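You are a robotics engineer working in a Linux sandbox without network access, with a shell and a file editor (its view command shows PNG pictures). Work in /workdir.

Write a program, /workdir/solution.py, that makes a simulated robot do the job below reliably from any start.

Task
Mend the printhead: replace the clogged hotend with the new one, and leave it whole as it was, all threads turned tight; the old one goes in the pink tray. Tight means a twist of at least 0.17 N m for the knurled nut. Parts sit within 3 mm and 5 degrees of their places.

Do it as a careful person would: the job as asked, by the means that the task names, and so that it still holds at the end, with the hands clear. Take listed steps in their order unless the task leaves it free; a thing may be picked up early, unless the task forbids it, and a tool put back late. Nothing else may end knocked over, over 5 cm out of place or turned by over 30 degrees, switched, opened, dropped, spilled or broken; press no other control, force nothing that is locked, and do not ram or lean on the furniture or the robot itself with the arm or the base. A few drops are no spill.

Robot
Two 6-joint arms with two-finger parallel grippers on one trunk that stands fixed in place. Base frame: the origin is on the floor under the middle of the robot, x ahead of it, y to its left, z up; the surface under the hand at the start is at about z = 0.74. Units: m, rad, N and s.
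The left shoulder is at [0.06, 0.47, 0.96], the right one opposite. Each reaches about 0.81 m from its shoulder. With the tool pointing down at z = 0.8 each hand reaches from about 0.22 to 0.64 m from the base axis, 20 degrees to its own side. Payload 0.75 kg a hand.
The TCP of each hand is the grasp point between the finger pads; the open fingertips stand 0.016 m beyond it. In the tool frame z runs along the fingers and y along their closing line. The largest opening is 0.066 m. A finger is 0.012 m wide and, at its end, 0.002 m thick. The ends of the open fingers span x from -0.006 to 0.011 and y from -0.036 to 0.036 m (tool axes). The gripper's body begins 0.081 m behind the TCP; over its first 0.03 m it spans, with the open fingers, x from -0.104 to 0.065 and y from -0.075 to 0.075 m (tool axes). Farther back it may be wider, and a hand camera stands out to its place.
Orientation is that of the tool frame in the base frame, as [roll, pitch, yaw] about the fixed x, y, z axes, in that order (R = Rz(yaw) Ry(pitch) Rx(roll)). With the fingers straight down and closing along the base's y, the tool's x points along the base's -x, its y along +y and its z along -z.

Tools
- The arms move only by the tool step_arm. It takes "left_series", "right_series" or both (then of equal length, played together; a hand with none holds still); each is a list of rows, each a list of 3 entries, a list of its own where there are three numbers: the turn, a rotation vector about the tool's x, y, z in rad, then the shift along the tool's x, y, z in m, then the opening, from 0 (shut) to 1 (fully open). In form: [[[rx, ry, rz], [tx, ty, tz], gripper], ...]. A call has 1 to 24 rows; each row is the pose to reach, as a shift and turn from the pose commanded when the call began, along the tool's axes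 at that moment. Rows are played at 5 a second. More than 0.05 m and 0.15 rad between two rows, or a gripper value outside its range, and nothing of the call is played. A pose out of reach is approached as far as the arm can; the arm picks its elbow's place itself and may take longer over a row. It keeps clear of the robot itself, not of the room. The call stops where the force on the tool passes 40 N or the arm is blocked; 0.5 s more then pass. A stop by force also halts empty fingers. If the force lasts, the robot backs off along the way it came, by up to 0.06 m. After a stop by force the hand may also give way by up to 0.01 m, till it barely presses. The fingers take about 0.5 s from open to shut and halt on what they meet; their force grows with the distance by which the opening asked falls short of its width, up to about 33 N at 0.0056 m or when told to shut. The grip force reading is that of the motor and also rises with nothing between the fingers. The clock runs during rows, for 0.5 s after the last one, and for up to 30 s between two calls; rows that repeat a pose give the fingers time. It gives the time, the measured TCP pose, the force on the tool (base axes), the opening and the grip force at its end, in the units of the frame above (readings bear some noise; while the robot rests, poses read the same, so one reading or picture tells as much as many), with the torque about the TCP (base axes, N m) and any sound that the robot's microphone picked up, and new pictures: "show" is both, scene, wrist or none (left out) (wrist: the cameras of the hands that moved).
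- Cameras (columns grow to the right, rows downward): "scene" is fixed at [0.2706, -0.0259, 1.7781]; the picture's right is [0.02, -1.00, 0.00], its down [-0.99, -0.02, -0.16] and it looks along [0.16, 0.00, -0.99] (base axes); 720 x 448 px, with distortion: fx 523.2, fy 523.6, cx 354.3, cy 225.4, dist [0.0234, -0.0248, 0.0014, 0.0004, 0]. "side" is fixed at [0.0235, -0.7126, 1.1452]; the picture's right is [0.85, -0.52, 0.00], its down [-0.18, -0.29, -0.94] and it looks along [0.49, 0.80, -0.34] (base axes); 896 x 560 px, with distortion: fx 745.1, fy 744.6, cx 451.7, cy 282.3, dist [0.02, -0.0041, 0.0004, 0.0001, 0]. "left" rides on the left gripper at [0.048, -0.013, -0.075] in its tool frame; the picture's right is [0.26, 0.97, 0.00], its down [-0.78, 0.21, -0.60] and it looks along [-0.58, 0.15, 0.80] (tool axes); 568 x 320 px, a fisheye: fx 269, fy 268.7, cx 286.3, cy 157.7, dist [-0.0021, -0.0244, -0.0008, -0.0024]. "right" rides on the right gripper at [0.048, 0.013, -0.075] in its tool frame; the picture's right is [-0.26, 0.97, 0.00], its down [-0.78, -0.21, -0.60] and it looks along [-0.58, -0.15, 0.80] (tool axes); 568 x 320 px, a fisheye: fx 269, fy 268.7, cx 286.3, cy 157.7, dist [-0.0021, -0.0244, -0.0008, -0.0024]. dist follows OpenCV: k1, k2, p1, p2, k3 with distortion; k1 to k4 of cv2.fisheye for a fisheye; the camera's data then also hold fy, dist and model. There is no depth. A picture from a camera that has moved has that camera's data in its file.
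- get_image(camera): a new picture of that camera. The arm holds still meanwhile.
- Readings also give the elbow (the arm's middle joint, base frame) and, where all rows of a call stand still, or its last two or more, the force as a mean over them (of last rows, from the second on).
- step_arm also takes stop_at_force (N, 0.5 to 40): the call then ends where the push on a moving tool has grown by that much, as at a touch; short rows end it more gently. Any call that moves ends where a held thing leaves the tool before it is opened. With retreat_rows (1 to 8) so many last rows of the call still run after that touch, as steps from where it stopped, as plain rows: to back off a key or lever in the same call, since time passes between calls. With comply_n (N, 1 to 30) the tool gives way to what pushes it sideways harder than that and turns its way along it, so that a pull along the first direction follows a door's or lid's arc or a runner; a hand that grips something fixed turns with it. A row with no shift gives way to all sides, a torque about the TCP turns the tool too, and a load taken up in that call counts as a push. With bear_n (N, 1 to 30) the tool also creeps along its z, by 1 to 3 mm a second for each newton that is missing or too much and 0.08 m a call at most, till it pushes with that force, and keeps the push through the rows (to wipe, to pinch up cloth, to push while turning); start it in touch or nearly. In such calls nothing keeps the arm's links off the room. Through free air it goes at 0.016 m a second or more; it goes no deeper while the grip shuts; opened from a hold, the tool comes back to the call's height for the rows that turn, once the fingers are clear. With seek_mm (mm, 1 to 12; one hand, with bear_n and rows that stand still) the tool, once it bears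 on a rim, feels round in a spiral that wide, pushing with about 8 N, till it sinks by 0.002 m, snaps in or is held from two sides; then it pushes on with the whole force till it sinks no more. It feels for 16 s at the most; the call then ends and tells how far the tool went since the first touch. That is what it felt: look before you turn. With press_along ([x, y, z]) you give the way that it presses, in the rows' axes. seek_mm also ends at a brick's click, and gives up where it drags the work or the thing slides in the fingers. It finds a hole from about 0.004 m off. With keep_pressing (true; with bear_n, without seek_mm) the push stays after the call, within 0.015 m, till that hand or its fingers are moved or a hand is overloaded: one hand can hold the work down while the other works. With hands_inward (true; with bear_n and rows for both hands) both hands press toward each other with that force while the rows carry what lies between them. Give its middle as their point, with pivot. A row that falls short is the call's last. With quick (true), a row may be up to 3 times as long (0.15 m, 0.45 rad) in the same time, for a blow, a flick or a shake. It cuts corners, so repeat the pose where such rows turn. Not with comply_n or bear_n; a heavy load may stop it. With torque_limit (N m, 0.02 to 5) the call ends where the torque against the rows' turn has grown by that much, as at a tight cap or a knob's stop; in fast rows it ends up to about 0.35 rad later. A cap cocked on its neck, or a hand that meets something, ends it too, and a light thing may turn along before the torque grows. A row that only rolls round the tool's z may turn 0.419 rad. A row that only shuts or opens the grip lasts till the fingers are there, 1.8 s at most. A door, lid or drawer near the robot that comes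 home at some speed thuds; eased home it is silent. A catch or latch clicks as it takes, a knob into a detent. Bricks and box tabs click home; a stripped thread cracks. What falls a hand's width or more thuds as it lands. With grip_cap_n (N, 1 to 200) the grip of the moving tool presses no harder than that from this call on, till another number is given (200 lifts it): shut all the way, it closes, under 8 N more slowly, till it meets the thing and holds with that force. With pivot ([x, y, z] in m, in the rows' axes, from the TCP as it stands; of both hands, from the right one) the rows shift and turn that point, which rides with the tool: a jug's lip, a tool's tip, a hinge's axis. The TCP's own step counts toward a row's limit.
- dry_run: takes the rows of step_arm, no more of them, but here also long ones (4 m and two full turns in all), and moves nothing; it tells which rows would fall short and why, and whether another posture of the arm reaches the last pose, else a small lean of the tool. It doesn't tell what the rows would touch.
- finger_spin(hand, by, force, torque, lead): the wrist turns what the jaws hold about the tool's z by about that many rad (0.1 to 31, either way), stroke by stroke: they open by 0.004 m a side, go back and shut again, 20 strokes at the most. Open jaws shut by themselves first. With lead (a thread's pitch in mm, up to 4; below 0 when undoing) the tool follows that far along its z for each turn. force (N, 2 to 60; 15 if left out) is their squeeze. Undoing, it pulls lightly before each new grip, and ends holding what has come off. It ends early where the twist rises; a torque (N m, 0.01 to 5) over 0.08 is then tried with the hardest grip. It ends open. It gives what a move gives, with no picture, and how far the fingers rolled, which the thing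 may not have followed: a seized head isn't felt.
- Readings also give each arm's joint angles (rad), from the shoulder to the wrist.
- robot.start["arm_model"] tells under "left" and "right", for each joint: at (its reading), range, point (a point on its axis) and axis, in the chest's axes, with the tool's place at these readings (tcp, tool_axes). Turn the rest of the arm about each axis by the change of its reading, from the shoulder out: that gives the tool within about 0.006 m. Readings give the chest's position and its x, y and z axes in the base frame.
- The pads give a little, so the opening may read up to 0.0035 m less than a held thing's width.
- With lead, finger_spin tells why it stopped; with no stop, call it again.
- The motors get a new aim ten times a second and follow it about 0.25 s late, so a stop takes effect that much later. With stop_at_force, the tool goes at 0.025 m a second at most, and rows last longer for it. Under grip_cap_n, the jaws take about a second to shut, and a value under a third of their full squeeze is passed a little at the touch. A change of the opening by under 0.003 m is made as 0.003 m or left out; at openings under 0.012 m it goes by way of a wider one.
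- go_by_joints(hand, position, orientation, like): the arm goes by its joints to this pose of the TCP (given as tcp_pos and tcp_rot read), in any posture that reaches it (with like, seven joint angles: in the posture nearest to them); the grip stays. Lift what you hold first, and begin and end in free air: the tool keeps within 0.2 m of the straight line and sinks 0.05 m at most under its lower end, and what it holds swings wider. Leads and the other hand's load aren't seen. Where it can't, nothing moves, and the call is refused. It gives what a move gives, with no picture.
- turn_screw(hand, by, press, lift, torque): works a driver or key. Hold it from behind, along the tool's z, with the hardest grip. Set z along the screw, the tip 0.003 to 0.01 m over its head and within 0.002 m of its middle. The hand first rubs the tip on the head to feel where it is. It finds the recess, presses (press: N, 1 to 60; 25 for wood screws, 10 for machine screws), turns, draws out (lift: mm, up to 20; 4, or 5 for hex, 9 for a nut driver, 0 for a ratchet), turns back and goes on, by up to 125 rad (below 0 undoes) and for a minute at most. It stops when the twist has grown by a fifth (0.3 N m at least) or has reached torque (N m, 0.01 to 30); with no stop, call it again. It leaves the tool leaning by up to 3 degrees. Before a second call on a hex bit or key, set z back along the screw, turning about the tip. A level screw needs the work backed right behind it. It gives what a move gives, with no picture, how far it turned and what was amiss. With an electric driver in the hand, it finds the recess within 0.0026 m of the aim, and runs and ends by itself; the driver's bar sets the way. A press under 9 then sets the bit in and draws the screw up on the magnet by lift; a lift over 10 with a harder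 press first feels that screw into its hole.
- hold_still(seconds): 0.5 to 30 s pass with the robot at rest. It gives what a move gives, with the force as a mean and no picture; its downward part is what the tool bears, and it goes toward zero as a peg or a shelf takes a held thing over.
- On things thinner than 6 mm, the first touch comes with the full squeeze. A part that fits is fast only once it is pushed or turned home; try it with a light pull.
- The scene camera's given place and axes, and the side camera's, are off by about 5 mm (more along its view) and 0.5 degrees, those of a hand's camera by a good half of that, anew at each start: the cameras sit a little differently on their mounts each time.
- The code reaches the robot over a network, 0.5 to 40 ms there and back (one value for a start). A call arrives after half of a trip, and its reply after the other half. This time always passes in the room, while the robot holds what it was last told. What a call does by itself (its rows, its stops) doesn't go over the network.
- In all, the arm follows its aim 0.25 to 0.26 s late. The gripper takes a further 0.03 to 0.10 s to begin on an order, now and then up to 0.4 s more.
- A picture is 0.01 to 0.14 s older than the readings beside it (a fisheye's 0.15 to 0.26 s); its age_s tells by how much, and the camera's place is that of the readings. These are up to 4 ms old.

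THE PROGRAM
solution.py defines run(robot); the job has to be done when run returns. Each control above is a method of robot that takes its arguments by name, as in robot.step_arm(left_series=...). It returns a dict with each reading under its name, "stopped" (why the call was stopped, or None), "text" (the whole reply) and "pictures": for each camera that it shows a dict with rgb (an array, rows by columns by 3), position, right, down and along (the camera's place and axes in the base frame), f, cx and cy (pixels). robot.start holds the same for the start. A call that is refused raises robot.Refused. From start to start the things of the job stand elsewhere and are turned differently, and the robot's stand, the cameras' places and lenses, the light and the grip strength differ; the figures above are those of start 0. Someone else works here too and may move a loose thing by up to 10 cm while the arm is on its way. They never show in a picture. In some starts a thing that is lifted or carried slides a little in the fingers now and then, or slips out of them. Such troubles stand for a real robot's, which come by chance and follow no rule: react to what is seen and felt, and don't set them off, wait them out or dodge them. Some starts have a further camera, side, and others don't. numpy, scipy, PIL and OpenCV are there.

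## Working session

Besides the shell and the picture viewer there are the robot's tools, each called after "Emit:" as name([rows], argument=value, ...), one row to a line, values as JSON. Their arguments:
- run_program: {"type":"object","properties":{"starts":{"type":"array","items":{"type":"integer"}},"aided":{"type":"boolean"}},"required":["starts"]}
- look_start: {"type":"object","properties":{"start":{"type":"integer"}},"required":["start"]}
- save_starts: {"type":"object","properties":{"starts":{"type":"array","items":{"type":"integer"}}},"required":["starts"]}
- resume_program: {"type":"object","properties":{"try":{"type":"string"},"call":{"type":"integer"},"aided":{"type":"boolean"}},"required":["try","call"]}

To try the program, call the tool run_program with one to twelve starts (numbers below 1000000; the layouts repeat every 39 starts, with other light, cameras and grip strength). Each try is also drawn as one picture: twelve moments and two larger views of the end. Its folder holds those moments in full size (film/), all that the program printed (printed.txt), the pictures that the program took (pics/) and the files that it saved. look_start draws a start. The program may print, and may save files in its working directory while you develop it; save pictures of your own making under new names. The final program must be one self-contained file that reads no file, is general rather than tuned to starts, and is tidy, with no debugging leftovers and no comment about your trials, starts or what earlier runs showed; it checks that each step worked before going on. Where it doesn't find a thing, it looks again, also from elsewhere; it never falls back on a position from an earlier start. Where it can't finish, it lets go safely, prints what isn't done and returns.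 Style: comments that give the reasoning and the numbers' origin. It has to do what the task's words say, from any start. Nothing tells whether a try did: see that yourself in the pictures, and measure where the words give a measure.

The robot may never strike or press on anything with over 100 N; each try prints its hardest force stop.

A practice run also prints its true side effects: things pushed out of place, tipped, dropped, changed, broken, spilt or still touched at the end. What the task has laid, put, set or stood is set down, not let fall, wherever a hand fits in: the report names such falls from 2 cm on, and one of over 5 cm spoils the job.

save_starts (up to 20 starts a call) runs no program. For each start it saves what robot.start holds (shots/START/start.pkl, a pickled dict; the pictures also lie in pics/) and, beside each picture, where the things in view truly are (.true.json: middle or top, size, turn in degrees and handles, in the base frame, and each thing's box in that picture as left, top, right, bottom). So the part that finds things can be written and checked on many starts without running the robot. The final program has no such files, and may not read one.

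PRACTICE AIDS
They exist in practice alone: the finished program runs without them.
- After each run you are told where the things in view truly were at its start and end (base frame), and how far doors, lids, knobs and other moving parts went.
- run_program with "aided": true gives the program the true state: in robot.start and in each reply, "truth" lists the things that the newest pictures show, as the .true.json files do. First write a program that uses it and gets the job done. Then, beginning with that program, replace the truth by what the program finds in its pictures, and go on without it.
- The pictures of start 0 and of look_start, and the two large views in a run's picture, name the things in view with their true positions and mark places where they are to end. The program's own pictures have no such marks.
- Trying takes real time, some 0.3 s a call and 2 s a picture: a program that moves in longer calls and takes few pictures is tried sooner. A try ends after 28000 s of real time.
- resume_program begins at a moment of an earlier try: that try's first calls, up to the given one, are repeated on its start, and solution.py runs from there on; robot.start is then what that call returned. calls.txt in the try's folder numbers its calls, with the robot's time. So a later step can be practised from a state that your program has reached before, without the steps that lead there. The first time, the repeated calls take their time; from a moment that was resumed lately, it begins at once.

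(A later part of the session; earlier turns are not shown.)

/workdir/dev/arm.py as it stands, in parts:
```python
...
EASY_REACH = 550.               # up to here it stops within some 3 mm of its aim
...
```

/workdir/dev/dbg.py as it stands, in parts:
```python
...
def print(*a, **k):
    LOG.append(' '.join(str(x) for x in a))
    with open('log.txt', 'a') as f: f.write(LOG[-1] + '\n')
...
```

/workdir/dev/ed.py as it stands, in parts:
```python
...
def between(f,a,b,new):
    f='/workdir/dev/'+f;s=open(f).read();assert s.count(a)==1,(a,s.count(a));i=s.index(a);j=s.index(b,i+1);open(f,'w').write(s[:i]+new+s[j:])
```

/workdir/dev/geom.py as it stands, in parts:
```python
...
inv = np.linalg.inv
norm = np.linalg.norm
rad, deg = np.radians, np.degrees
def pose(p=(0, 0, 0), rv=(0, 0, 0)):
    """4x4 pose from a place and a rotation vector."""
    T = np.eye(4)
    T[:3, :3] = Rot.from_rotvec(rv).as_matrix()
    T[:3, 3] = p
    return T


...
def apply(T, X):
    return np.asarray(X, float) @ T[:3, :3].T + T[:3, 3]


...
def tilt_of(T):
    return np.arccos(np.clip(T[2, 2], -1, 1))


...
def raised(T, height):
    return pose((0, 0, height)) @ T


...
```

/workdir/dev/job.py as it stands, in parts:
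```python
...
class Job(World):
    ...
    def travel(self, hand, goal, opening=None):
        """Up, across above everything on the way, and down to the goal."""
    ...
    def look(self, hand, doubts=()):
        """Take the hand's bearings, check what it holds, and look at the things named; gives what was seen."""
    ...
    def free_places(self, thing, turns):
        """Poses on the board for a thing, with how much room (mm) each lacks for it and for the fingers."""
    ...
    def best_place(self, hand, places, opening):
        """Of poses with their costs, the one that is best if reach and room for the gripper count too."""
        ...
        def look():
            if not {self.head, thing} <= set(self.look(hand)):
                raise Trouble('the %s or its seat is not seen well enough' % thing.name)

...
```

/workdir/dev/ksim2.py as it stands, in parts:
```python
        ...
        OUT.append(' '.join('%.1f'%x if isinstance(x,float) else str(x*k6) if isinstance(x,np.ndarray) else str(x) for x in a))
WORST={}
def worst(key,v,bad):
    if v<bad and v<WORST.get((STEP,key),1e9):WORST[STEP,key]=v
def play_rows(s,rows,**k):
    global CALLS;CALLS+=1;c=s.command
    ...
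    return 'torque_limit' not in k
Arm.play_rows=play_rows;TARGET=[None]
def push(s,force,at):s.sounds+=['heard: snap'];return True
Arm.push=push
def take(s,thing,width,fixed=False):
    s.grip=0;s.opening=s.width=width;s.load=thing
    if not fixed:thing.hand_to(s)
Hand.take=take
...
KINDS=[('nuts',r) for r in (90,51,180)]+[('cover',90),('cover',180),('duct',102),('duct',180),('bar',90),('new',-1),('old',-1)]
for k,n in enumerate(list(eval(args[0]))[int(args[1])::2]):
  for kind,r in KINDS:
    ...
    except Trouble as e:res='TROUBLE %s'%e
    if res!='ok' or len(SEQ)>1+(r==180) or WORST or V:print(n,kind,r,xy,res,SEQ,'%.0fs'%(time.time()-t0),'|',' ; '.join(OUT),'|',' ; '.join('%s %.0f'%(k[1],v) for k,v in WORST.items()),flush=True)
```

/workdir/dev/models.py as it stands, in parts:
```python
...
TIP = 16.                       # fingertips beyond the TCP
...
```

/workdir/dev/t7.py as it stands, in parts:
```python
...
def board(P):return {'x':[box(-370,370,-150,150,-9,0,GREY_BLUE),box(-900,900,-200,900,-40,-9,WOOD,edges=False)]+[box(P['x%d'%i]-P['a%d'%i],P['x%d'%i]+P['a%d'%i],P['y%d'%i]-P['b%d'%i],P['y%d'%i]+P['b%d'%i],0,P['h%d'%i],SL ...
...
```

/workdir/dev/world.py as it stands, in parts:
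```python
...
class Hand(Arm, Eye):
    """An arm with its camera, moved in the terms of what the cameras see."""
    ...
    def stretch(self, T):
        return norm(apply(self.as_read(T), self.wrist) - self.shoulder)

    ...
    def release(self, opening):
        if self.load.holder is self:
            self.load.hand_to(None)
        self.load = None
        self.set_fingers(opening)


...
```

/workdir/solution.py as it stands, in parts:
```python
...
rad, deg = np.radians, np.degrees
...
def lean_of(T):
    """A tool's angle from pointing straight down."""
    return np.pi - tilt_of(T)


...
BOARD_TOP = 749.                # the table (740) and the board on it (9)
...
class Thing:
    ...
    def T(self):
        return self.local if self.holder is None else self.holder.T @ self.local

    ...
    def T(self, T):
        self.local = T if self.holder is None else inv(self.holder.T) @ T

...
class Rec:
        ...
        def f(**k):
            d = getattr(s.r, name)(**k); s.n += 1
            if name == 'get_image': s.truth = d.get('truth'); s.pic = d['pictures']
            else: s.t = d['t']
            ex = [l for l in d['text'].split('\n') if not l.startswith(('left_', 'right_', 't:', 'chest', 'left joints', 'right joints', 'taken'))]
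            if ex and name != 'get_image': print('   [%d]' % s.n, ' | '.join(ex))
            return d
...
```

```bash
cd /workdir/dev; cat arm.py
```

```text
# ---------------------------------------------------------------- the arms

JOINTS = [0, 1, 3, 4, 5, 6]     # the third reading is of a joint that this arm doesn't have
WIDEST = 66.                    # largest opening
REACH = 582.                    # shoulder to wrist; the straight arm spans 606, and is sluggish near that
EASY_REACH = 550.               # up to here it stops within some 3 mm of its aim
STIFFNESS = np.array([200, 200, 200, 45, 45, 10.])     # N m / rad, from the joints' lag under load


def upright(yaw):
    """Tool pointing down; at yaw 0 the fingers close along y and the camera is on the -x side."""
    return flat(0, 0, 0, yaw) @ np.diag([-1., 1., -1., 1.])


class Arm:
    """One arm in the terms of its own readings (base frame, mm)."""

    def __init__(self, robot, side):
        self.robot, self.side = robot, side
        start = robot.start
        model = start['arm_model'][side]
        axes, chest = np.array(start['chest axes']), np.array(start['chest position'])
        self.at = np.array(model['at'])[JOINTS]
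        self.limits = np.array(model['range'])[JOINTS]
        self.points = (np.array(model['point'])[JOINTS] @ axes + chest) * 1000
        self.axes = unit(np.array(model['axis'])[JOINTS] @ axes)
        self.home = pose((np.array(model['tcp']) @ axes + chest) * 1000)
        self.home[:3, :3] = Rot.from_matrix((np.array(model['tool_axes']) @ axes).T).as_matrix()
        self.shoulder, self.wrist = self.points[1], apply(inv(self.home), self.points[4])
        self.sounds = []
        self.take_in(start)
        self.command = self.read.copy()
        self.grip = min(self.opening / WIDEST, 1.)
        # Friction holds each joint short of its command by `play`, whichever way it comes, and
        # the arm's weight by `sag`. First guesses (degrees); both are learnt from every free move.
        self.play = rad([.12, .75, .4, .15, .25, .2])
        self.sag = rad([.05, -.5, .25, 0., -.2, .1])

    def take_in(self, reply):
        side = self.side
        self.reply = reply
        self.read = pose(np.array(reply[side + '_tcp_pos']) * 1000)
        self.read[:3, :3] = Rot.from_euler('xyz', reply[side + '_tcp_rot']).as_matrix()
        self.q = self.solve(self.read, np.array(reply[side + '_joint angles'])[JOINTS])
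        self.opening = reply[side + '_opening'] * 1000
        self.force = np.array(reply[side + '_ft_force'])
        self.torque = np.array(reply[side + '_wrist_torque']) @ self.read[:3, 2]
        self.sounds += [line for line in reply['text'].split('\n') if line.startswith('heard')]

    def forward(self, q):
        """Tool pose at these joint angles, and its Jacobian (turns count as at a lever of 200 mm)."""
        T, axes, points = np.eye(4), [], []
        turns = Rot.from_rotvec(self.axes * (q - self.at)[:, None]).as_matrix()
        for axis, point, R in zip(self.axes, self.points, turns):
            axes.append(T[:3, :3] @ axis)
            points.append(apply(T, point))
            E = np.eye(4)
            E[:3, :3], E[:3, 3] = R, point - R @ point
            T = T @ E
        T = T @ self.home
        return T, np.hstack([np.cross(axes, T[:3, 3] - points), np.array(axes) * 200]).T

    def solve(self, T, q):
        """Joint angles near q for a tool pose."""
        q = np.array(q, float)
        for _ in range(25):
            F, J = self.forward(q)
            miss = np.r_[T[:3, 3] - F[:3, 3], 200 * Rot.from_matrix(T[:3, :3] @ F[:3, :3].T).as_rotvec()]
            if norm(miss) < .02:
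                break
            q += np.clip(np.linalg.solve(J.T @ J + 4 * np.eye(6), J.T @ miss), -.3, .3)
        return q

    def reach(self, q, at, place):
        """q with the shoulder and the elbow turned so that the tool's point `at` comes to a place."""
        q = np.array(q, float)
        for _ in range(25):
            T, J = self.forward(q)
            miss = place - apply(T, at)
            if norm(miss) < .02:
                break
            J = J[:3, :3] + np.cross(J[3:, :3].T, T[:3, :3] @ at).T / 200
            q[:3] += np.clip(np.linalg.solve(J.T @ J + 4 * np.eye(3), J.T @ miss), -.3, .3)
            q[2] = max(q[2], rad(8))
        return q

    def joints_for(self, T):
        """Joint angles for a tool pose: of the wrist's two ways to take it, the nearer one that is in range."""
        q = self.reach(np.r_[self.q[:3], 0, 0, 0], self.wrist, apply(T, self.wrist))
        F, J = self.forward(q)
        z, y, last = J[3:, 3:].T / 200
        axes = Rot.from_matrix(np.array([np.cross(y, z), y, z]).T)
        a, b, c = (axes.inv() * Rot.from_matrix(T[:3, :3] @ F[:3, :3].T) * axes).as_euler('ZYZ')
        ways = (np.array([(a, b, c), (a + np.pi, -b, c + np.pi)]) * (1, 1, np.sign(z @ last)) + np.pi) % (2 * np.pi) - np.pi
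        q[3:] = min(ways, key=lambda w: abs(w[0]) + abs(w[0] - self.q[3]) + 9 * (np.abs(w).max() > rad(170)))
        return self.solve(T, q)

    def path(self, T, step):
        """Joint angles on the way to T. The fingertips go straight, and the wrist's joints turn evenly,
        which keeps them in range and takes them smoothly past the straight wrist."""
        end, tip = self.joints_for(T), np.array([0, 0, TIP])
        a, b = (apply(self.forward(q)[0], tip) for q in (self.q, end))
        n = int(np.ceil(max(norm(b - a) / step, np.abs(end - self.q).max() / .12, 1)))
        return [self.reach(self.q + s * (end - self.q), tip, a + s * (b - a)) for s in np.arange(1, n + 1) / n]

    @staticmethod
    def line(A, B, step):
        """Poses from A to B, no more than `step` and 0.14 rad apart."""
        x = twist(inv(A) @ B)
        n = int(np.ceil(max(norm(x[:3]) / step, norm(x[3:]) / .14, 1)))
        return [A @ untwist(x * s) for s in np.arange(1, n + 1) / n]

    def play_rows(self, rows, **options):
        """One call, with rows of turn and shift from the commanded pose; tells whether all were played."""
        series = [[x[3:].tolist(), (x[:3] / 1000).tolist(), self.grip] for x in rows]
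        self.take_in(self.robot.step_arm(**{self.side + '_series': series}, **options))
        done = not self.reply['stopped'] and 'out of reach' not in self.reply['text']
        self.command = self.command @ untwist(rows[-1]) if done else self.read.copy()
        if not done and 'torque_limit' in options:
            # The joint runs on a little past the stop; its twist shows where the command was left.
            self.command = self.read @ flat(0, 0, 0, -self.torque / STIFFNESS[5])
        return done

    def send(self, poses, opening=None, **options):
        """Play commanded poses, with long steps divided."""
        if opening is not None:
            self.grip = float(np.clip(opening / WIDEST, 0, 1))
        poses = [T for A, B in zip([self.command] + poses, poses) for T in self.line(A, B, 48)]
        return all(self.play_rows([twist(inv(self.command) @ T) for T in poses[i:i + 24]], **options)
                   for i in range(0, len(poses), 24))

    def lead(self):
        """How far each joint's command is ahead of its reading."""
        return self.solve(self.command, self.q) - self.q

    def led(self, lead):
        """The command that lies `lead` ahead of the joints' readings."""
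        return self.forward(self.q + lead)[0] @ inv(self.forward(self.q)[0]) @ self.read

    def follow(self, path, opening=None, free=True, **options):
        """Bring the readings along these joint angles: each joint is commanded ahead by its play and sag."""
        start = last = self.q
        lead, way, commands = self.lead(), np.zeros(6), []
        for q in path:
            moving = np.abs(q - last) > rad(.04)
            way, last = np.where(moving, np.sign(q - last), way), np.where(moving, q, last)
            lead = np.where(way != 0, self.sag + way * self.play, np.clip(lead, self.sag - .8 * self.play, self.sag + .8 * self.play))
            commands.append(self.led(q - start + lead))
        done = self.send(commands + commands[-1:], opening, **options)
        if free and done:
            slid = (way != 0) & (way * (self.q - start) > rad(.3))
            miss = np.clip(np.where(slid, q - self.q, 0), -rad(1), rad(1))
            self.sag += .3 * miss
            self.play = np.clip(self.play + .15 * miss * way, rad(.05), rad(2))
        return done

    def nudge(self, miss, lever, weights):
        """One small correction of the point at `lever` from the TCP (base axes).

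        The joints stick and then slip by some 0.2 degrees, so each one that is moved adds an
        error of its own: take the set of joints that promises the least error in all.
        """
        J = self.forward(self.q)[1]
        J[:3] += np.cross(J[3:].T, lever).T / 200
        J, miss = J * weights[:, None], miss * np.repeat([1, 200], 3) * weights

        def outcome(used):
            change = np.linalg.lstsq(J * used, miss, rcond=1e-3)[0] * used
            return np.sum((J @ change - miss) ** 2) + np.sum((rad(.06) * J * used) ** 2) + 500 * change @ change, change
        change = min((outcome(np.array(used)) for used in product((0, 1), repeat=6) if any(used)), key=lambda o: o[0])[1]
        way, lead = np.sign(change), self.lead()
        fresh = change + self.sag + way * self.play
        # A joint that has had this command already, and stuck, is urged by as much again.
        urged = way * np.maximum(way * fresh, way * lead + np.maximum(.8 * np.abs(change), rad(.08)))
        rest = np.clip(lead, self.sag - .7 * self.play, self.sag + .7 * self.play)
        return self.send([self.led(np.where(way != 0, urged, rest))])

    def push(self, force, at):
        """Lead the joints so far that the point `at` of the tool pushes with this force (N, base axes)."""
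        T, J = self.forward(self.q)
        lever = T[:3, :3] @ np.asarray(at, float) / 1000
        bend = J.T @ np.r_[np.asarray(force) / 1000, np.cross(lever, force) / 200] / STIFFNESS
        command = self.led(bend + self.sag + self.play * np.clip(bend / rad(.5), -1, 1))
        return self.send(self.line(self.command, command, 5) + [command])

    def roll(self, angle, step=rad(22), **options):
        """Turn the last joint alone; a row that only rolls may be up to 24 degrees long."""
        left = abs(angle)
        while left > 1e-6:
            now = min(left, 23 * step)
            n = int(np.ceil(now / step - 1e-6))
            rows = [np.array([0, 0, 0, 0, 0, np.sign(angle) * now * min(i, n) / n]) for i in range(1, n + 2)]
            if not self.play_rows(rows, **options):
                return False
            left -= now
        return True
```

```bash
cd /workdir; dev/build; dev/par ksim2.py "[32,33,34,35]" v | grep cover
```

```text
32 cover 90 [-221.   87.] ok ['34>0'] 2s | place cover 1.8 [-263.  -20.    8.   27.   27.   87.] | 
32 cover 180 [-194.  -19.] ok ['88>90', '34>0'] 3s | place cover 1.1 [-274.  -20.   20.   68.   68.   70.] ; place cover 0.1 [-270.   -7.    8.   34.    0.    0.] | left hits board -23
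34 cover 90 [-207.   90.] ok ['34>0'] 1s | place cover 2.7 [-263.  -20.    8.   27.   27.   87.] | 
34 cover 180 [-132.  -48.] ok ['88>90', '34>0'] 3s | place cover 1.8 [-154.  -20.   20.   68.   68.   70.] ; place cover 1.5 [-170.  -33.    8.   -0.   53.  172.] | left hits board -26 ; left hits printhead -26 ; left hits left nut -26 ; left hits right nut -26 ; left hits clamp bar -26 ; left hits clogged hotend -26
33 cover 90 [-215.  -57.] ok ['34>0'] 2s | place cover 1.4 [-263.  -20.    8.   27.   27.   87.] | 
33 cover 180 [-198.   -4.] ok ['88>90', '34>0'] 3s | place cover 1.1 [-274.  -20.   20.   68.   68.   70.] ; place cover 0.1 [-270.   -7.    8.   34.    0.   -0.] | left hits board -23
35 cover 90 [-78.  93.] ok ['34>0'] 2s | place cover 3.7 [-143.  -20.    8.   27.   27.   87.] | 
35 cover 180 [-108.  -77.] ok ['88>90', '34>0'] 3s | place cover 2.9 [-170.    4.   20.   -0. -125.  129.] ; place cover 1.7 [-237.  -20.    8.  -27.  -27.   87.] | load hits printhead 2 ; left hits printhead -16
```

```bash
cd /workdir; python3 - <<'E'
s=open('dev/ksim2.py').read()
s=s.replace("    if v<bad and v<WORST.get((STEP,key),1e9):WORST[STEP,key]=v","    if v<bad and v<WORST.get((STEP,key),1e9):\n        WORST[STEP,key]=v;WHERE[key]='/'.join('%s:%d'%(f.name,f.lineno) for f in traceback.extract_stack() if f.name in('travel','lay_flat','approach','back_off','near'))+' lean %.0f z %.0f'%(deg(lean_of(JOB.left.T)),JOB.left.T[2,3]-BOARD_TOP)")
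s=s.replace("WORST={}","WORST={};WHERE={}\nimport traceback")
s=s.replace("'%s %.0f'%(k[1],v)","'%s %.0f %s'%(k[1],v,WHERE[k[1]] if V else '')")
s=s.replace("for k,n in enumerate(list","if len(args)>3:KINDS=[k for k in KINDS if k[0]==args[3]]\nfor k,n in enumerate(list")
open('dev/ksim2.py','w').write(s)
E
dev/par ksim2.py "[32,33,34,35]" v cover; grep -n "def travel" -A22 solution.py | tail -8; grep -n "def lay_flat" -A32 solution.py | cut -c1-90; grep -n "GRIPPER_BODY =" -B3 -A5 solution.py
```

```text
32 cover 90 [-221.   87.] ok ['34>0'] 2s | place cover 1.8 [-263.  -20.    8.   27.   27.   87.] | 
32 cover 180 [-194.  -19.] ok ['88>90', '34>0'] 3s | place cover 1.1 [-274.  -20.   20.   68.   68.   70.] ; place cover 0.1 [-270.   -7.    8.   34.    0.    0.] | left hits board -23 near:1401/travel:1325 lean 46 z 87
34 cover 90 [-233.   41.] ok ['34>0'] 2s | place cover 1.2 [-263.  -20.    8.   27.   27.   87.] | 
34 cover 180 [-153.   93.] ok ['88>90', '34>0'] 3s | place cover 3.0 [-274.  -20.   20.   68.   68.   70.] ; place cover 0.1 [-270.   -7.    8.   34.   -0.   -0.] | left hits board -23 near:1401/travel:1325 lean 46 z 87
33 cover 90 [-147.  108.] ok ['34>0'] 2s | place cover 3.3 [-263.  -20.    8.   27.   27.   87.] | 
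33 cover 180 [-254.   61.] ok ['88>90', '34>0'] 3s | place cover 1.6 [-226.  -20.   20.  -68.  -68.   70.] ; place cover 0.5 [-237.  -20.    8.  -27.  -27.   87.] | left hits printhead -16 lay_flat:1598 lean 46 z 21
35 cover 90 [-215.  -57.] ok ['34>0'] 2s | place cover 1.4 [-263.  -20.    8.   27.   27.   87.] | 
35 cover 180 [-198.   -4.] ok ['88>90', '34>0'] 3s | place cover 1.1 [-274.  -20.   20.   68.   68.   70.] ; place cover 0.1 [-270.   -7.    8.   34.   -0.    0.] | left hits board -23 near:1401/travel:1325 lean 46 z 66
1324-        if start[2, 3] < level - 3:
1325-            hand.go(raised(start, level - start[2, 3]))
1326-        if goal[2, 3] < level - 3:
1327-            hand.go(raised(goal, level - goal[2, 3]), opening)
1328-        hand.go(goal, opening)
1329-
1330-    def rest(self, hand):
1331-        """Out of the overhead camera's view and of the other hand's way, high above the board's end."""
1571:    def lay_flat(self, hand, thing):
1572-        """Take a thing however it lies, turn it up as far as the hand can, and let i
1573-
1574-        That is about 80 degrees, so what lies upside down comes to lie on its side f
1575-        """
1576-        grip, width, _ = self.best_pinch(hand, thing)
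1577-        if not self.approach(hand, thing, grip, width + 9):
1578-            return
1579-        hand.take(thing, width)
1580-        hand.go(raised(hand.T, 15), step=5, free=False)
1581-        self.look(hand)
1582-        lie = self.righted(thing, inv(thing.local), width + 12)[1]
1583-        lie[:3, 3] = np.r_[(thing.shape.centre - apply(lie, thing.shape.centre))[:2],
1584-        # Near the board's middle line and well within reach, the hand is free to lea
1585-        places = [(T @ lie, lack + .02 * norm((T - thing.T)[:2, 3]) + .1 * abs((inv(s
1586-                   + max(0, hand.stretch(T @ thing.holds[0]) - EASY_REACH + 30))
1587-                  for T, lack in self.free_places(thing, rad(np.arange(0, 360, 45)))]
1588-        T = self.best_place(hand, places, width + 12)
1589-        self.travel(hand, raised(T, 15) @ inv(thing.local))
1590-        self.look(hand)
1591-        grip = T @ inv(thing.local)
1592-        hand.go(raised(grip, 1), step=5, free=False)
1593-        if thing is self.cover and tilt_of(T) < rad(40):
1594-            # It is top-heavy and would fall back. Drawn down and toward its raised s
1595-            # between the pads onto its tabs.
1596-            tips = apply(inv(thing.local), (3.3, 0, TIP))
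1597-            way = np.r_[-thing.high[2] * T[:2, 2], BOARD_TOP + tips[2] - apply(T, tip
1598-            hand.go(pose(way) @ grip, step=3, free=False)
1599-        hand.release(width + 12)
1600-        thing.lose()
1601-        self.back_off(hand)
1602-
1603-    def put(self, hand, T):
458-
459-
460-# The gripper's rail, its camera, and the paddle on the side away from the camera.
461:GRIPPER_BODY = Shape([box(-35, 35, -75, 75, -95, -60, SHADE), box(35, 65, -35, 35, -115, -68, SHADE),
462-                      box(-110, -35, -40, 40, -135, -90, SHADE)], 10)
463-
464-
465-# ---------------------------------------------------------------- the arms
466-
```

```bash
cd /workdir; sed -i "s/JOB.left.T\[2,3\]-BOARD_TOP)/JOB.left.T[2,3]-BOARD_TOP)+' q %s tcp %s'%(deg(JOB.left.q).round(),JOB.left.T[:3,3].round())/; " dev/ksim2.py; python3 - <<'E'
s=open('/workdir/dev/ksim2.py').read()
s=s.replace("Arm.play_rows=play_rows;","""Arm.play_rows=play_rows
_go=Hand.go
def go(s,T,*a,**k):
    q=s.q.copy();_go(s,T,*a,**k)
    if len(args)>4:print('go',deg(q).round(),deg(s.q).round(),T[:3,3].round())
Hand.go=go;""")
open('/workdir/dev/ksim2.py','w').write(s)
E
python3 dev/ksim2.py "[32]" 0 v cover x | tail -32
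```

```text
go [ 19.  13. 114.   0.  52.  18.] [ 19.  15. 115.   0.  51.  18.] [406. 354. 846.]
go [ 19.  15. 115.   0.  51.  18.] [ 19.  21. 117.   0.  43.  17.] [406. 354. 798.]
32 cover 90 [-221.   87.] ok ['34>0'] 2s | place cover 1.8 [-263.  -20.    8.   27.   27.   87.] | 
go [43. 15. 80. -0. 85. 42.] [ -2. -15. 118.   0.  77.  -2.] [ 330.  480. 1000.]
go [51. 13. 79. -0. 89. 51.] [ -2. -15. 118.  -0.  77.  -2.] [ 330. -480. 1000.]
go [ -2. -15. 118.   0.  77.  -2.] [ 56.   6. 147. -90.  44. 144.] [338. 305. 855.]
go [ 56.   6. 147. -90.  44. 144.] [ 56.  14. 147. -98.  45. 155.] [338. 305. 824.]
go [ 56.  14. 147. -98.  45. 155.] [  48.   23.  143. -110.   44.  163.] [374. 311. 793.]
go [  48.   23.  143. -110.   44.  163.] [  48.   19.  143. -107.   43.  158.] [374. 311. 808.]
go [  48.   19.  143. -107.   43.  158.] [  48.   18.  143. -106.   42.  156.] [374. 311. 815.]
go [  48.   18.  143. -106.   42.  156.] [  -0.   18.  134. -118.  -50. -142.] [346. 337. 815.]
go [  -0.   18.  134. -118.  -50. -142.] [  -0.   20.  134. -117.  -49. -144.] [346. 337. 805.]
go [  -0.   20.  134. -117.  -49. -144.] [  -0.   22.  134. -115.  -47. -147.] [346. 337. 791.]
go [  -0.   22.  134. -115.  -47. -147.] [  -2.   17.  134. -120.  -51. -142.] [346. 347. 817.]
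go [  -2.   17.  134. -120.  -51. -142.] [  -2.   10.  134. -125.  -55. -134.] [346. 347. 855.]
go [  -2.   10.  134. -125.  -55. -134.] [ 24.  11. 117.   0.  51.  -0.] [380. 325. 854.]
go [ 24.  11. 117.   0.  51.  -0.] [ 33.  10. 120. -10.  56. 128.] [346. 319. 855.]
go [ 33.  10. 120. -10.  56. 128.] [ 33.  12. 121. -11.  53. 129.] [346. 319. 843.]
go [ 33.  12. 121. -11.  53. 129.] [ 32.  18. 123. -12.  44. 130.] [346. 327. 796.]
go [ 32.  18. 123. -12.  44. 130.] [ 32.  16. 123. -12.  47. 129.] [346. 327. 811.]
go [ 32.  16. 123. -12.  47. 129.] [ 32.  15. 123. -11.  48. 129.] [346. 327. 818.]
go [ 32.  15. 123. -11.  48. 129.] [  9.  49.  72.   6. 104.   7.] [431. 390. 818.]
go [  9.  49.  72.   6. 104.   7.] [  9.  51.  72.   6. 102.   7.] [431. 390. 796.]
go [  9.  51.  72.   6. 102.   7.] [  9.  53.  72.   6. 101.   7.] [431. 390. 782.]
go [  9.  53.  72.   6. 101.   7.] [  9.  60.  61.   6. 105.   7.] [458. 390. 770.]
go [  9.  60.  61.   6. 105.   7.] [  9.  59.  57.   6. 110.   7.] [468. 390. 795.]
go [  9.  59.  57.   6. 110.   7.] [  9.  53.  56.   6. 116.   8.] [468. 390. 856.]
go [  9.  53.  56.   6. 116.   8.] [ 20.  14. 113.   0.  53.  -0.] [406. 342. 854.]
go [ 20.  14. 113.   0.  53.  -0.] [ 19.  20. 105.   0.  56. 108.] [442. 337. 855.]
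go [ 19.  20. 105.   0.  56. 108.] [ 19.  20. 105.   0.  55. 108.] [442. 337. 846.]
go [ 19.  20. 105.   0.  55. 108.] [ 19.  26. 107.   0.  47. 108.] [442. 337. 798.]
32 cover 180 [-194.  -19.] ok ['88>90', '34>0'] 3s | place cover 1.1 [-274.  -20.   20.   68.   68.   70.] ; place cover 0.1 [-270.   -7.    8.   34.    0.    0.] | left hits board -23 near:1401/travel:1325 lean 46 z 87 q [  9.  55.  57.   6. 114.   8.] tcp [468. 390. 836.]
```

```bash
cd /workdir; python3 - <<'E'
exec(open('/workdir/dev/ed.py').read())
between('job.py',"        # Near the board's middle line and well within reach, the hand is free","        hand.release(width + 12)","""        slide = np.eye(4)
        if thing is self.cover and tilt_of(lie) < rad(40):
            # It is top-heavy and would fall back. Drawn down and toward its raised side, it swivels
            # between the pads onto its tabs.
            tips = apply(inv(thing.local), (3.3, 0, TIP))
            slide = inv(lie) @ pose(np.r_[-thing.high[2] * lie[:2, 2], tips[2] - apply(lie, tips)[2]]) @ lie
        # Near the board's middle line and well within reach, the hand is free to lean any way next time.
        places = [(T @ lie @ slide, lack + .02 * norm((T - thing.T)[:2, 3]) + .1 * abs((inv(self.board.T) @ T)[1, 3] + 20)
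                   + max(0, hand.stretch(T @ thing.holds[0]) - EASY_REACH + 30))
                  for T, lack in self.free_places(thing, rad(np.arange(0, 360, 45)))]
        T = self.best_place(hand, places, width + 12) @ inv(slide)
        self.travel(hand, raised(T, 15) @ inv(thing.local))
        self.look(hand)
        for stage in (T, T @ slide):
            hand.go(raised(stage, 1) @ inv(thing.local), step=4, free=False)
""")
E
cat dev/ed.py; grep -n "def lay_flat" -A34 dev/job.py | tail -14; dev/build; dev/par ksim2.py "[32,33,34,35,36,37]" v cover
```

```text
def sub(f,a,b,n=1):
    f='/workdir/dev/'+f;s=open(f).read(); assert s.count(a)>=1,(f,a); assert n==0 or s.count(a)==n,(f,a,s.count(a)); open(f,'w').write(s.replace(a,b))
def between(f,a,b,new):
    f='/workdir/dev/'+f;s=open(f).read();assert s.count(a)==1,(a,s.count(a));i=s.index(a);j=s.index(b,i+1);open(f,'w').write(s[:i]+new+s[j:])
304-                   + max(0, hand.stretch(T @ thing.holds[0]) - EASY_REACH + 30))
305-                  for T, lack in self.free_places(thing, rad(np.arange(0, 360, 45)))]
306-        T = self.best_place(hand, places, width + 12) @ inv(slide)
307-        self.travel(hand, raised(T, 15) @ inv(thing.local))
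308-        self.look(hand)
309-        for stage in (T, T @ slide):
310-            hand.go(raised(stage, 1) @ inv(thing.local), step=4, free=False)
311-        hand.release(width + 12)
312-        thing.lose()
313-        self.back_off(hand)
314-
315-    def put(self, hand, T):
316-        """Set what the hand holds down at the pose T."""
317-        thing = hand.load
32 cover 90 [-221.   87.] ok ['34>0'] 2s | place cover 1.8 [-289.  -20.   -3.   27.   27.   87.] | 
32 cover 180 [-194.  -19.] ok ['88>90', '34>0'] 3s | place cover 1.1 [-274.  -20.   20.   68.   68.   70.] ; place cover 0.1 [-309.  -20.   -3.   27.   27.   87.] | 
34 cover 90 [-233.   41.] ok ['34>0'] 2s | place cover 1.2 [-289.  -20.   -3.   27.   27.   87.] | 
34 cover 180 [-153.   93.] ok ['88>90', '34>0'] 3s | place cover 3.0 [-274.  -20.   20.   68.   68.   70.] ; place cover 0.1 [-309.  -20.   -3.   27.   27.   87.] | 
36 cover 90 [-207.   90.] ok ['34>0'] 2s | place cover 2.7 [-289.  -20.   -3.   27.   27.   87.] | 
36 cover 180 [-132.  -48.] ok ['88>90', '34>0'] 3s | place cover 1.8 [-154.  -20.   20.   68.   68.   70.] ; place cover 1.5 [-170.  -59.   -3.    0.   53.  172.] | 
33 cover 90 [-147.  108.] ok ['34>0'] 2s | place cover 3.3 [-289.  -20.   -3.   27.   27.   87.] | 
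33 cover 180 [-254.   61.] ok ['88>90', '34>0'] 3s | place cover 1.6 [-226.  -20.   20.  -68.  -68.   70.] ; place cover 0.5 [-289.  -20.   -3.  -27.   27.  -87.] | 
35 cover 90 [-215.  -57.] ok ['34>0'] 2s | place cover 1.4 [-289.  -20.   -3.   27.   27.   87.] | 
35 cover 180 [-198.   -4.] ok ['88>90', '34>0'] 3s | place cover 1.1 [-274.  -20.   20.   68.   68.   70.] ; place cover 0.1 [-309.  -20.   -3.   27.   27.   87.] | 
37 cover 90 [-251.    7.] ok ['22>0'] 2s | place cover 0.1 [-286.  -20.   -4.   17.   17.   89.] | 
37 cover 180 [-130.  -58.] ok ['88>90', '34>0'] 3s | place cover 2.0 [-154.  -20.   20.   68.   68.   70.] ; place cover 1.7 [-169.  -20.   -3.   27.   27.   87.] | 
```

```bash
cd /workdir; dev/build "$(cat dev/x_drop.py)
KINDS=['cover','fan duct'];SKIP=1;LAST=3"
```

```text
(no output)
```

Emit:
run_program(starts=[512,513,514,515,516,517,518,519], aided=true)

```text
start 512: the program ran to its end; ended at 913 s after 321 calls; force stops 0; side effects: none; picture: runs/041_start512/film.png
truly, at the start (base frame, m): printhead middle [0.461, 0.078, 0.781], turned -93.0 degrees; new hotend middle [0.375, 0.309, 0.757], turned 122.0 degrees; fan duct middle [0.413, 0.08, 0.801], turned -93.0 degrees; head cover middle [0.456, 0.078, 0.802], turned -93.0 degrees; clogged hotend middle [0.438, 0.079, 0.785], turned -93.0 degrees; pink tray top [0.362, -0.187, 0.753], turned -93.0 degrees; scrap tray middle [0.362, -0.187, 0.759], turned -93.0 degrees; print head kit board middle [0.456, 0.078, 0.748], turned -93.0 degrees
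truly, at the end (base frame, m): printhead middle [0.461, 0.077, 0.781], turned -93.0 degrees; new hotend middle [0.375, 0.309, 0.757], turned 122.0 degrees; clamp bar middle [0.456, 0.078, 0.798], turned -93.0 degrees; fan duct middle [0.413, 0.08, 0.801], turned -93.0 degrees; knurled nut middle [0.458, 0.112, 0.81], turned -93.0 degrees; knurled nut middle [0.454, 0.044, 0.81], turned -93.0 degrees; head cover middle [0.465, 0.382, 0.77], turned -49.0 degrees; clogged hotend middle [0.438, 0.079, 0.785], turned -93.0 degrees; pink tray top [0.362, -0.187, 0.753], turned -93.0 degrees; scrap tray middle [0.362, -0.187, 0.759], turned -93.0 degrees; print head kit board middle [0.456, 0.078, 0.748], turned -93.0 degrees
== 2 call 9 t 31 cpu 38: take the cover off | TOO LONG | troubles 4

start 513: the program ran to its end; ended at 314 s after 118 calls; force stops 0; side effects: none; picture: runs/041_start513/film.png
truly, at the start (base frame, m): printhead middle [0.452, 0.083, 0.781], turned -89.0 degrees; new hotend middle [0.415, 0.299, 0.757], turned 162.0 degrees; fan duct middle [0.404, 0.082, 0.801], turned -89.0 degrees; head cover middle [0.447, 0.083, 0.802], turned -89.0 degrees; clogged hotend middle [0.429, 0.083, 0.785], turned -89.0 degrees; pink tray top [0.37, -0.188, 0.753], turned -89.0 degrees; scrap tray middle [0.37, -0.188, 0.759], turned -89.0 degrees; print head kit board middle [0.447, 0.083, 0.748], turned -89.0 degrees
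truly, at the end (base frame, m): printhead middle [0.452, 0.082, 0.781], turned -89.0 degrees; new hotend middle [0.415, 0.299, 0.757], turned 162.0 degrees; clamp bar middle [0.447, 0.082, 0.798], turned -89.0 degrees; fan duct middle [0.482, 0.391, 0.757], turned -88.0 degrees; knurled nut middle [0.446, 0.116, 0.81], turned -89.0 degrees; knurled nut middle [0.447, 0.048, 0.81], turned -89.0 degrees; head cover middle [0.328, 0.359, 0.773], turned -92.0 degrees; clogged hotend middle [0.429, 0.082, 0.785], turned -89.0 degrees; pink tray top [0.37, -0.188, 0.753], turned -89.0 degrees; print head kit board middle [0.447, 0.083, 0.748], turned -89.0 degrees; print head leaflet middle [0.753, 0.117, 0.873], turned -87.0 degrees; scrap tray middle [0.37, -0.188, 0.759], turned -89.0 degrees
== finished call 118 t 314 cpu 185 |  | troubles 2

start 514: the program ran to its end; ended at 671 s after 320 calls; force stops 0; side effects: none; picture: runs/041_start514/film.png
truly, at the start (base frame, m): printhead middle [0.422, 0.084, 0.781], turned -92.0 degrees; new hotend middle [0.319, 0.247, 0.758], turned 178.0 degrees; fan duct middle [0.374, 0.086, 0.801], turned -92.0 degrees; head cover middle [0.417, 0.085, 0.802], turned -92.0 degrees; clogged hotend middle [0.399, 0.085, 0.785], turned -92.0 degrees; pink tray top [0.327, -0.183, 0.753], turned -92.0 degrees; scrap tray middle [0.327, -0.183, 0.759], turned -92.0 degrees; print head kit board middle [0.417, 0.085, 0.748], turned -92.0 degrees
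truly, at the end (base frame, m): printhead middle [0.421, 0.084, 0.781], turned -92.0 degrees; new hotend middle [0.319, 0.247, 0.758], turned 178.0 degrees; clamp bar middle [0.416, 0.085, 0.798], turned -92.0 degrees; fan duct middle [0.373, 0.086, 0.801], turned -92.0 degrees; knurled nut middle [0.418, 0.119, 0.81], turned -92.0 degrees; knurled nut middle [0.415, 0.051, 0.81], turned -92.0 degrees; head cover middle [0.404, 0.409, 0.77], turned -14.0 degrees; clogged hotend middle [0.398, 0.085, 0.785], turned -92.0 degrees; pink tray top [0.327, -0.183, 0.753], turned -92.0 degrees; scrap tray middle [0.327, -0.183, 0.759], turned -92.0 degrees; print head kit board middle [0.417, 0.085, 0.748], turned -92.0 degrees
== 2 call 9 t 31 cpu 40: take the cover off | TOO LONG | troubles 2

start 515: the program ran to its end; ended at 267 s after 104 calls; force stops 0; side effects: none; picture: runs/041_start515/film.png
truly, at the start (base frame, m): printhead middle [0.423, 0.156, 0.781], turned -89.0 degrees; new hotend middle [0.329, 0.262, 0.757], turned -101.0 degrees; fan duct middle [0.375, 0.155, 0.801], turned -89.0 degrees; head cover middle [0.418, 0.156, 0.802], turned -89.0 degrees; clogged hotend middle [0.4, 0.156, 0.785], turned -89.0 degrees; pink tray top [0.343, -0.116, 0.753], turned -89.0 degrees; scrap tray middle [0.343, -0.116, 0.759], turned -89.0 degrees; print head kit board middle [0.418, 0.156, 0.748], turned -89.0 degrees; print head leaflet middle [0.731, 0.223, 0.873], turned -86.0 degrees
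truly, at the end (base frame, m): printhead middle [0.423, 0.156, 0.781], turned -89.0 degrees; new hotend middle [0.329, 0.26, 0.757], turned -100.0 degrees; clamp bar middle [0.418, 0.156, 0.798], turned -89.0 degrees; fan duct middle [0.451, 0.475, 0.757], turned -99.0 degrees; knurled nut middle [0.417, 0.19, 0.81], turned -89.0 degrees; knurled nut middle [0.418, 0.122, 0.81], turned -89.0 degrees; head cover middle [0.386, 0.404, 0.773], turned -74.0 degrees; clogged hotend middle [0.4, 0.156, 0.785], turned -89.0 degrees; pink tray top [0.343, -0.115, 0.753], turned -89.0 degrees; print head kit board middle [0.418, 0.156, 0.748], turned -89.0 degrees; print head leaflet middle [0.731, 0.223, 0.873], turned -86.0 degrees; scrap tray middle [0.343, -0.115, 0.759], turned -89.0 degrees
== finished call 104 t 266 cpu 167 |  | troubles 2

start 516: the program ran to its end; ended at 1006 s after 337 calls; force stops 0; side effects: none; picture: runs/041_start516/film.png
truly, at the start (base frame, m): printhead middle [0.476, 0.111, 0.781], turned -88.0 degrees; new hotend middle [0.366, 0.315, 0.76], turned -45.0 degrees; clamp bar middle [0.471, 0.111, 0.798], turned -88.0 degrees; fan duct middle [0.428, 0.109, 0.801], turned -88.0 degrees; head cover middle [0.471, 0.111, 0.802], turned -88.0 degrees; clogged hotend middle [0.453, 0.11, 0.785], turned -88.0 degrees; pink tray top [0.403, -0.163, 0.753], turned -88.0 degrees; print head kit board middle [0.471, 0.111, 0.748], turned -88.0 degrees; scrap tray middle [0.403, -0.163, 0.759], turned -88.0 degrees
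truly, at the end (base frame, m): printhead middle [0.476, 0.111, 0.781], turned -88.0 degrees; new hotend middle [0.366, 0.316, 0.76], turned -45.0 degrees; clamp bar middle [0.471, 0.111, 0.798], turned -88.0 degrees; fan duct middle [0.428, 0.109, 0.801], turned -88.0 degrees; knurled nut middle [0.47, 0.145, 0.81], turned -88.0 degrees; knurled nut middle [0.473, 0.077, 0.81], turned -88.0 degrees; head cover middle [0.44, 0.45, 0.77], turned 178.0 degrees; clogged hotend middle [0.453, 0.11, 0.785], turned -88.0 degrees; pink tray top [0.403, -0.163, 0.753], turned -88.0 degrees; print head kit board middle [0.471, 0.111, 0.748], turned -88.0 degrees; scrap tray middle [0.403, -0.163, 0.759], turned -88.0 degrees; print head leaflet middle [0.796, 0.173, 0.873], turned -102.0 degrees
== 2 call 9 t 34 cpu 42: take the cover off | TOO LONG | troubles 5

start 517: the program ran to its end; ended at 460 s after 210 calls; force stops 0; side effects: none; picture: runs/041_start517/film.png
truly, at the start (base frame, m): printhead middle [0.456, 0.102, 0.781], turned -91.0 degrees; new hotend middle [0.46, 0.281, 0.761], turned -127.0 degrees; clamp bar middle [0.451, 0.102, 0.798], turned -91.0 degrees; fan duct middle [0.408, 0.103, 0.801], turned -91.0 degrees; head cover middle [0.451, 0.102, 0.802], turned -91.0 degrees; clogged hotend middle [0.433, 0.102, 0.785], turned -91.0 degrees; pink tray top [0.367, -0.167, 0.753], turned -91.0 degrees; scrap tray middle [0.367, -0.167, 0.759], turned -91.0 degrees; print head kit board middle [0.451, 0.102, 0.748], turned -91.0 degrees; print head leaflet middle [0.772, 0.184, 0.873], turned -87.0 degrees
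truly, at the end (base frame, m): printhead middle [0.456, 0.102, 0.781], turned -91.0 degrees; new hotend middle [0.46, 0.281, 0.761], turned -127.0 degrees; clamp bar middle [0.451, 0.102, 0.798], turned -91.0 degrees; fan duct middle [0.543, 0.337, 0.757], turned -90.0 degrees; knurled nut middle [0.452, 0.136, 0.81], turned -91.0 degrees; knurled nut middle [0.451, 0.068, 0.81], turned -91.0 degrees; head cover middle [0.515, 0.442, 0.773], turned -1.0 degrees; clogged hotend middle [0.433, 0.102, 0.785], turned -91.0 degrees; pink tray top [0.367, -0.167, 0.753], turned -91.0 degrees; print head kit board middle [0.451, 0.102, 0.748], turned -91.0 degrees; print head leaflet middle [0.772, 0.184, 0.873], turned -87.0 degrees; scrap tray middle [0.367, -0.167, 0.759], turned -91.0 degrees
== finished call 210 t 460 cpu 199 |  | troubles 2

start 518: the program ran to its end; ended at 794 s after 282 calls; force stops 1, the hardest at 40 N; side effects: none; picture: runs/041_start518/film.png
truly, at the start (base frame, m): printhead middle [0.411, 0.081, 0.781], turned -90.0 degrees; new hotend middle [0.449, 0.239, 0.763], turned -127.0 degrees; fan duct middle [0.363, 0.082, 0.801], turned -90.0 degrees; head cover middle [0.406, 0.081, 0.802], turned -90.0 degrees; clogged hotend middle [0.388, 0.081, 0.785], turned -90.0 degrees; pink tray top [0.325, -0.188, 0.753], turned -90.0 degrees; scrap tray middle [0.325, -0.188, 0.759], turned -90.0 degrees; print head kit board middle [0.406, 0.081, 0.748], turned -90.0 degrees
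truly, at the end (base frame, m): printhead middle [0.411, 0.081, 0.781], turned -90.0 degrees; new hotend middle [0.446, 0.243, 0.763], turned -132.0 degrees; clamp bar middle [0.406, 0.081, 0.798], turned -90.0 degrees; fan duct middle [0.287, 0.331, 0.757], turned -84.0 degrees; knurled nut middle [0.406, 0.115, 0.81], turned -90.0 degrees; knurled nut middle [0.406, 0.047, 0.81], turned -90.0 degrees; head cover middle [0.562, 0.143, 0.772], turned -166.0 degrees; clogged hotend middle [0.388, 0.081, 0.785], turned -90.0 degrees; pink tray top [0.325, -0.188, 0.753], turned -90.0 degrees; print head kit board middle [0.406, 0.081, 0.748], turned -90.0 degrees; scrap tray middle [0.325, -0.188, 0.759], turned -90.0 degrees
== finished call 282 t 794 cpu 465 |  | troubles 4

start 519: the program ran to its end; ended at 983 s after 396 calls; force stops 0; side effects: none; picture: runs/041_start519/film.png
truly, at the start (base frame, m): printhead middle [0.418, 0.08, 0.781], turned -89.0 degrees; new hotend middle [0.295, 0.283, 0.76], turned -69.0 degrees; fan duct middle [0.37, 0.079, 0.801], turned -89.0 degrees; head cover middle [0.413, 0.08, 0.802], turned -89.0 degrees; clogged hotend middle [0.395, 0.08, 0.785], turned -89.0 degrees; pink tray top [0.34, -0.192, 0.753], turned -89.0 degrees; scrap tray middle [0.34, -0.192, 0.759], turned -89.0 degrees; print head kit board middle [0.413, 0.08, 0.748], turned -89.0 degrees
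truly, at the end (base frame, m): printhead middle [0.422, 0.079, 0.781], turned -88.0 degrees; new hotend middle [0.295, 0.283, 0.76], turned -69.0 degrees; clamp bar middle [0.417, 0.079, 0.798], turned -88.0 degrees; fan duct middle [0.296, 0.139, 0.757], turned -90.0 degrees; knurled nut middle [0.416, 0.113, 0.81], turned -88.0 degrees; knurled nut middle [0.418, 0.045, 0.81], turned -88.0 degrees; head cover middle [0.419, 0.375, 0.773], turned 7.0 degrees; clogged hotend middle [0.399, 0.078, 0.785], turned -88.0 degrees; pink tray top [0.341, -0.192, 0.753], turned -89.0 degrees; print head kit board middle [0.414, 0.08, 0.748], turned -89.0 degrees; scrap tray middle [0.341, -0.192, 0.759], turned -89.0 degrees; print head leaflet middle [0.744, 0.061, 0.873], turned -75.0 degrees
== finished call 396 t 983 cpu 444 |  | troubles 3
```

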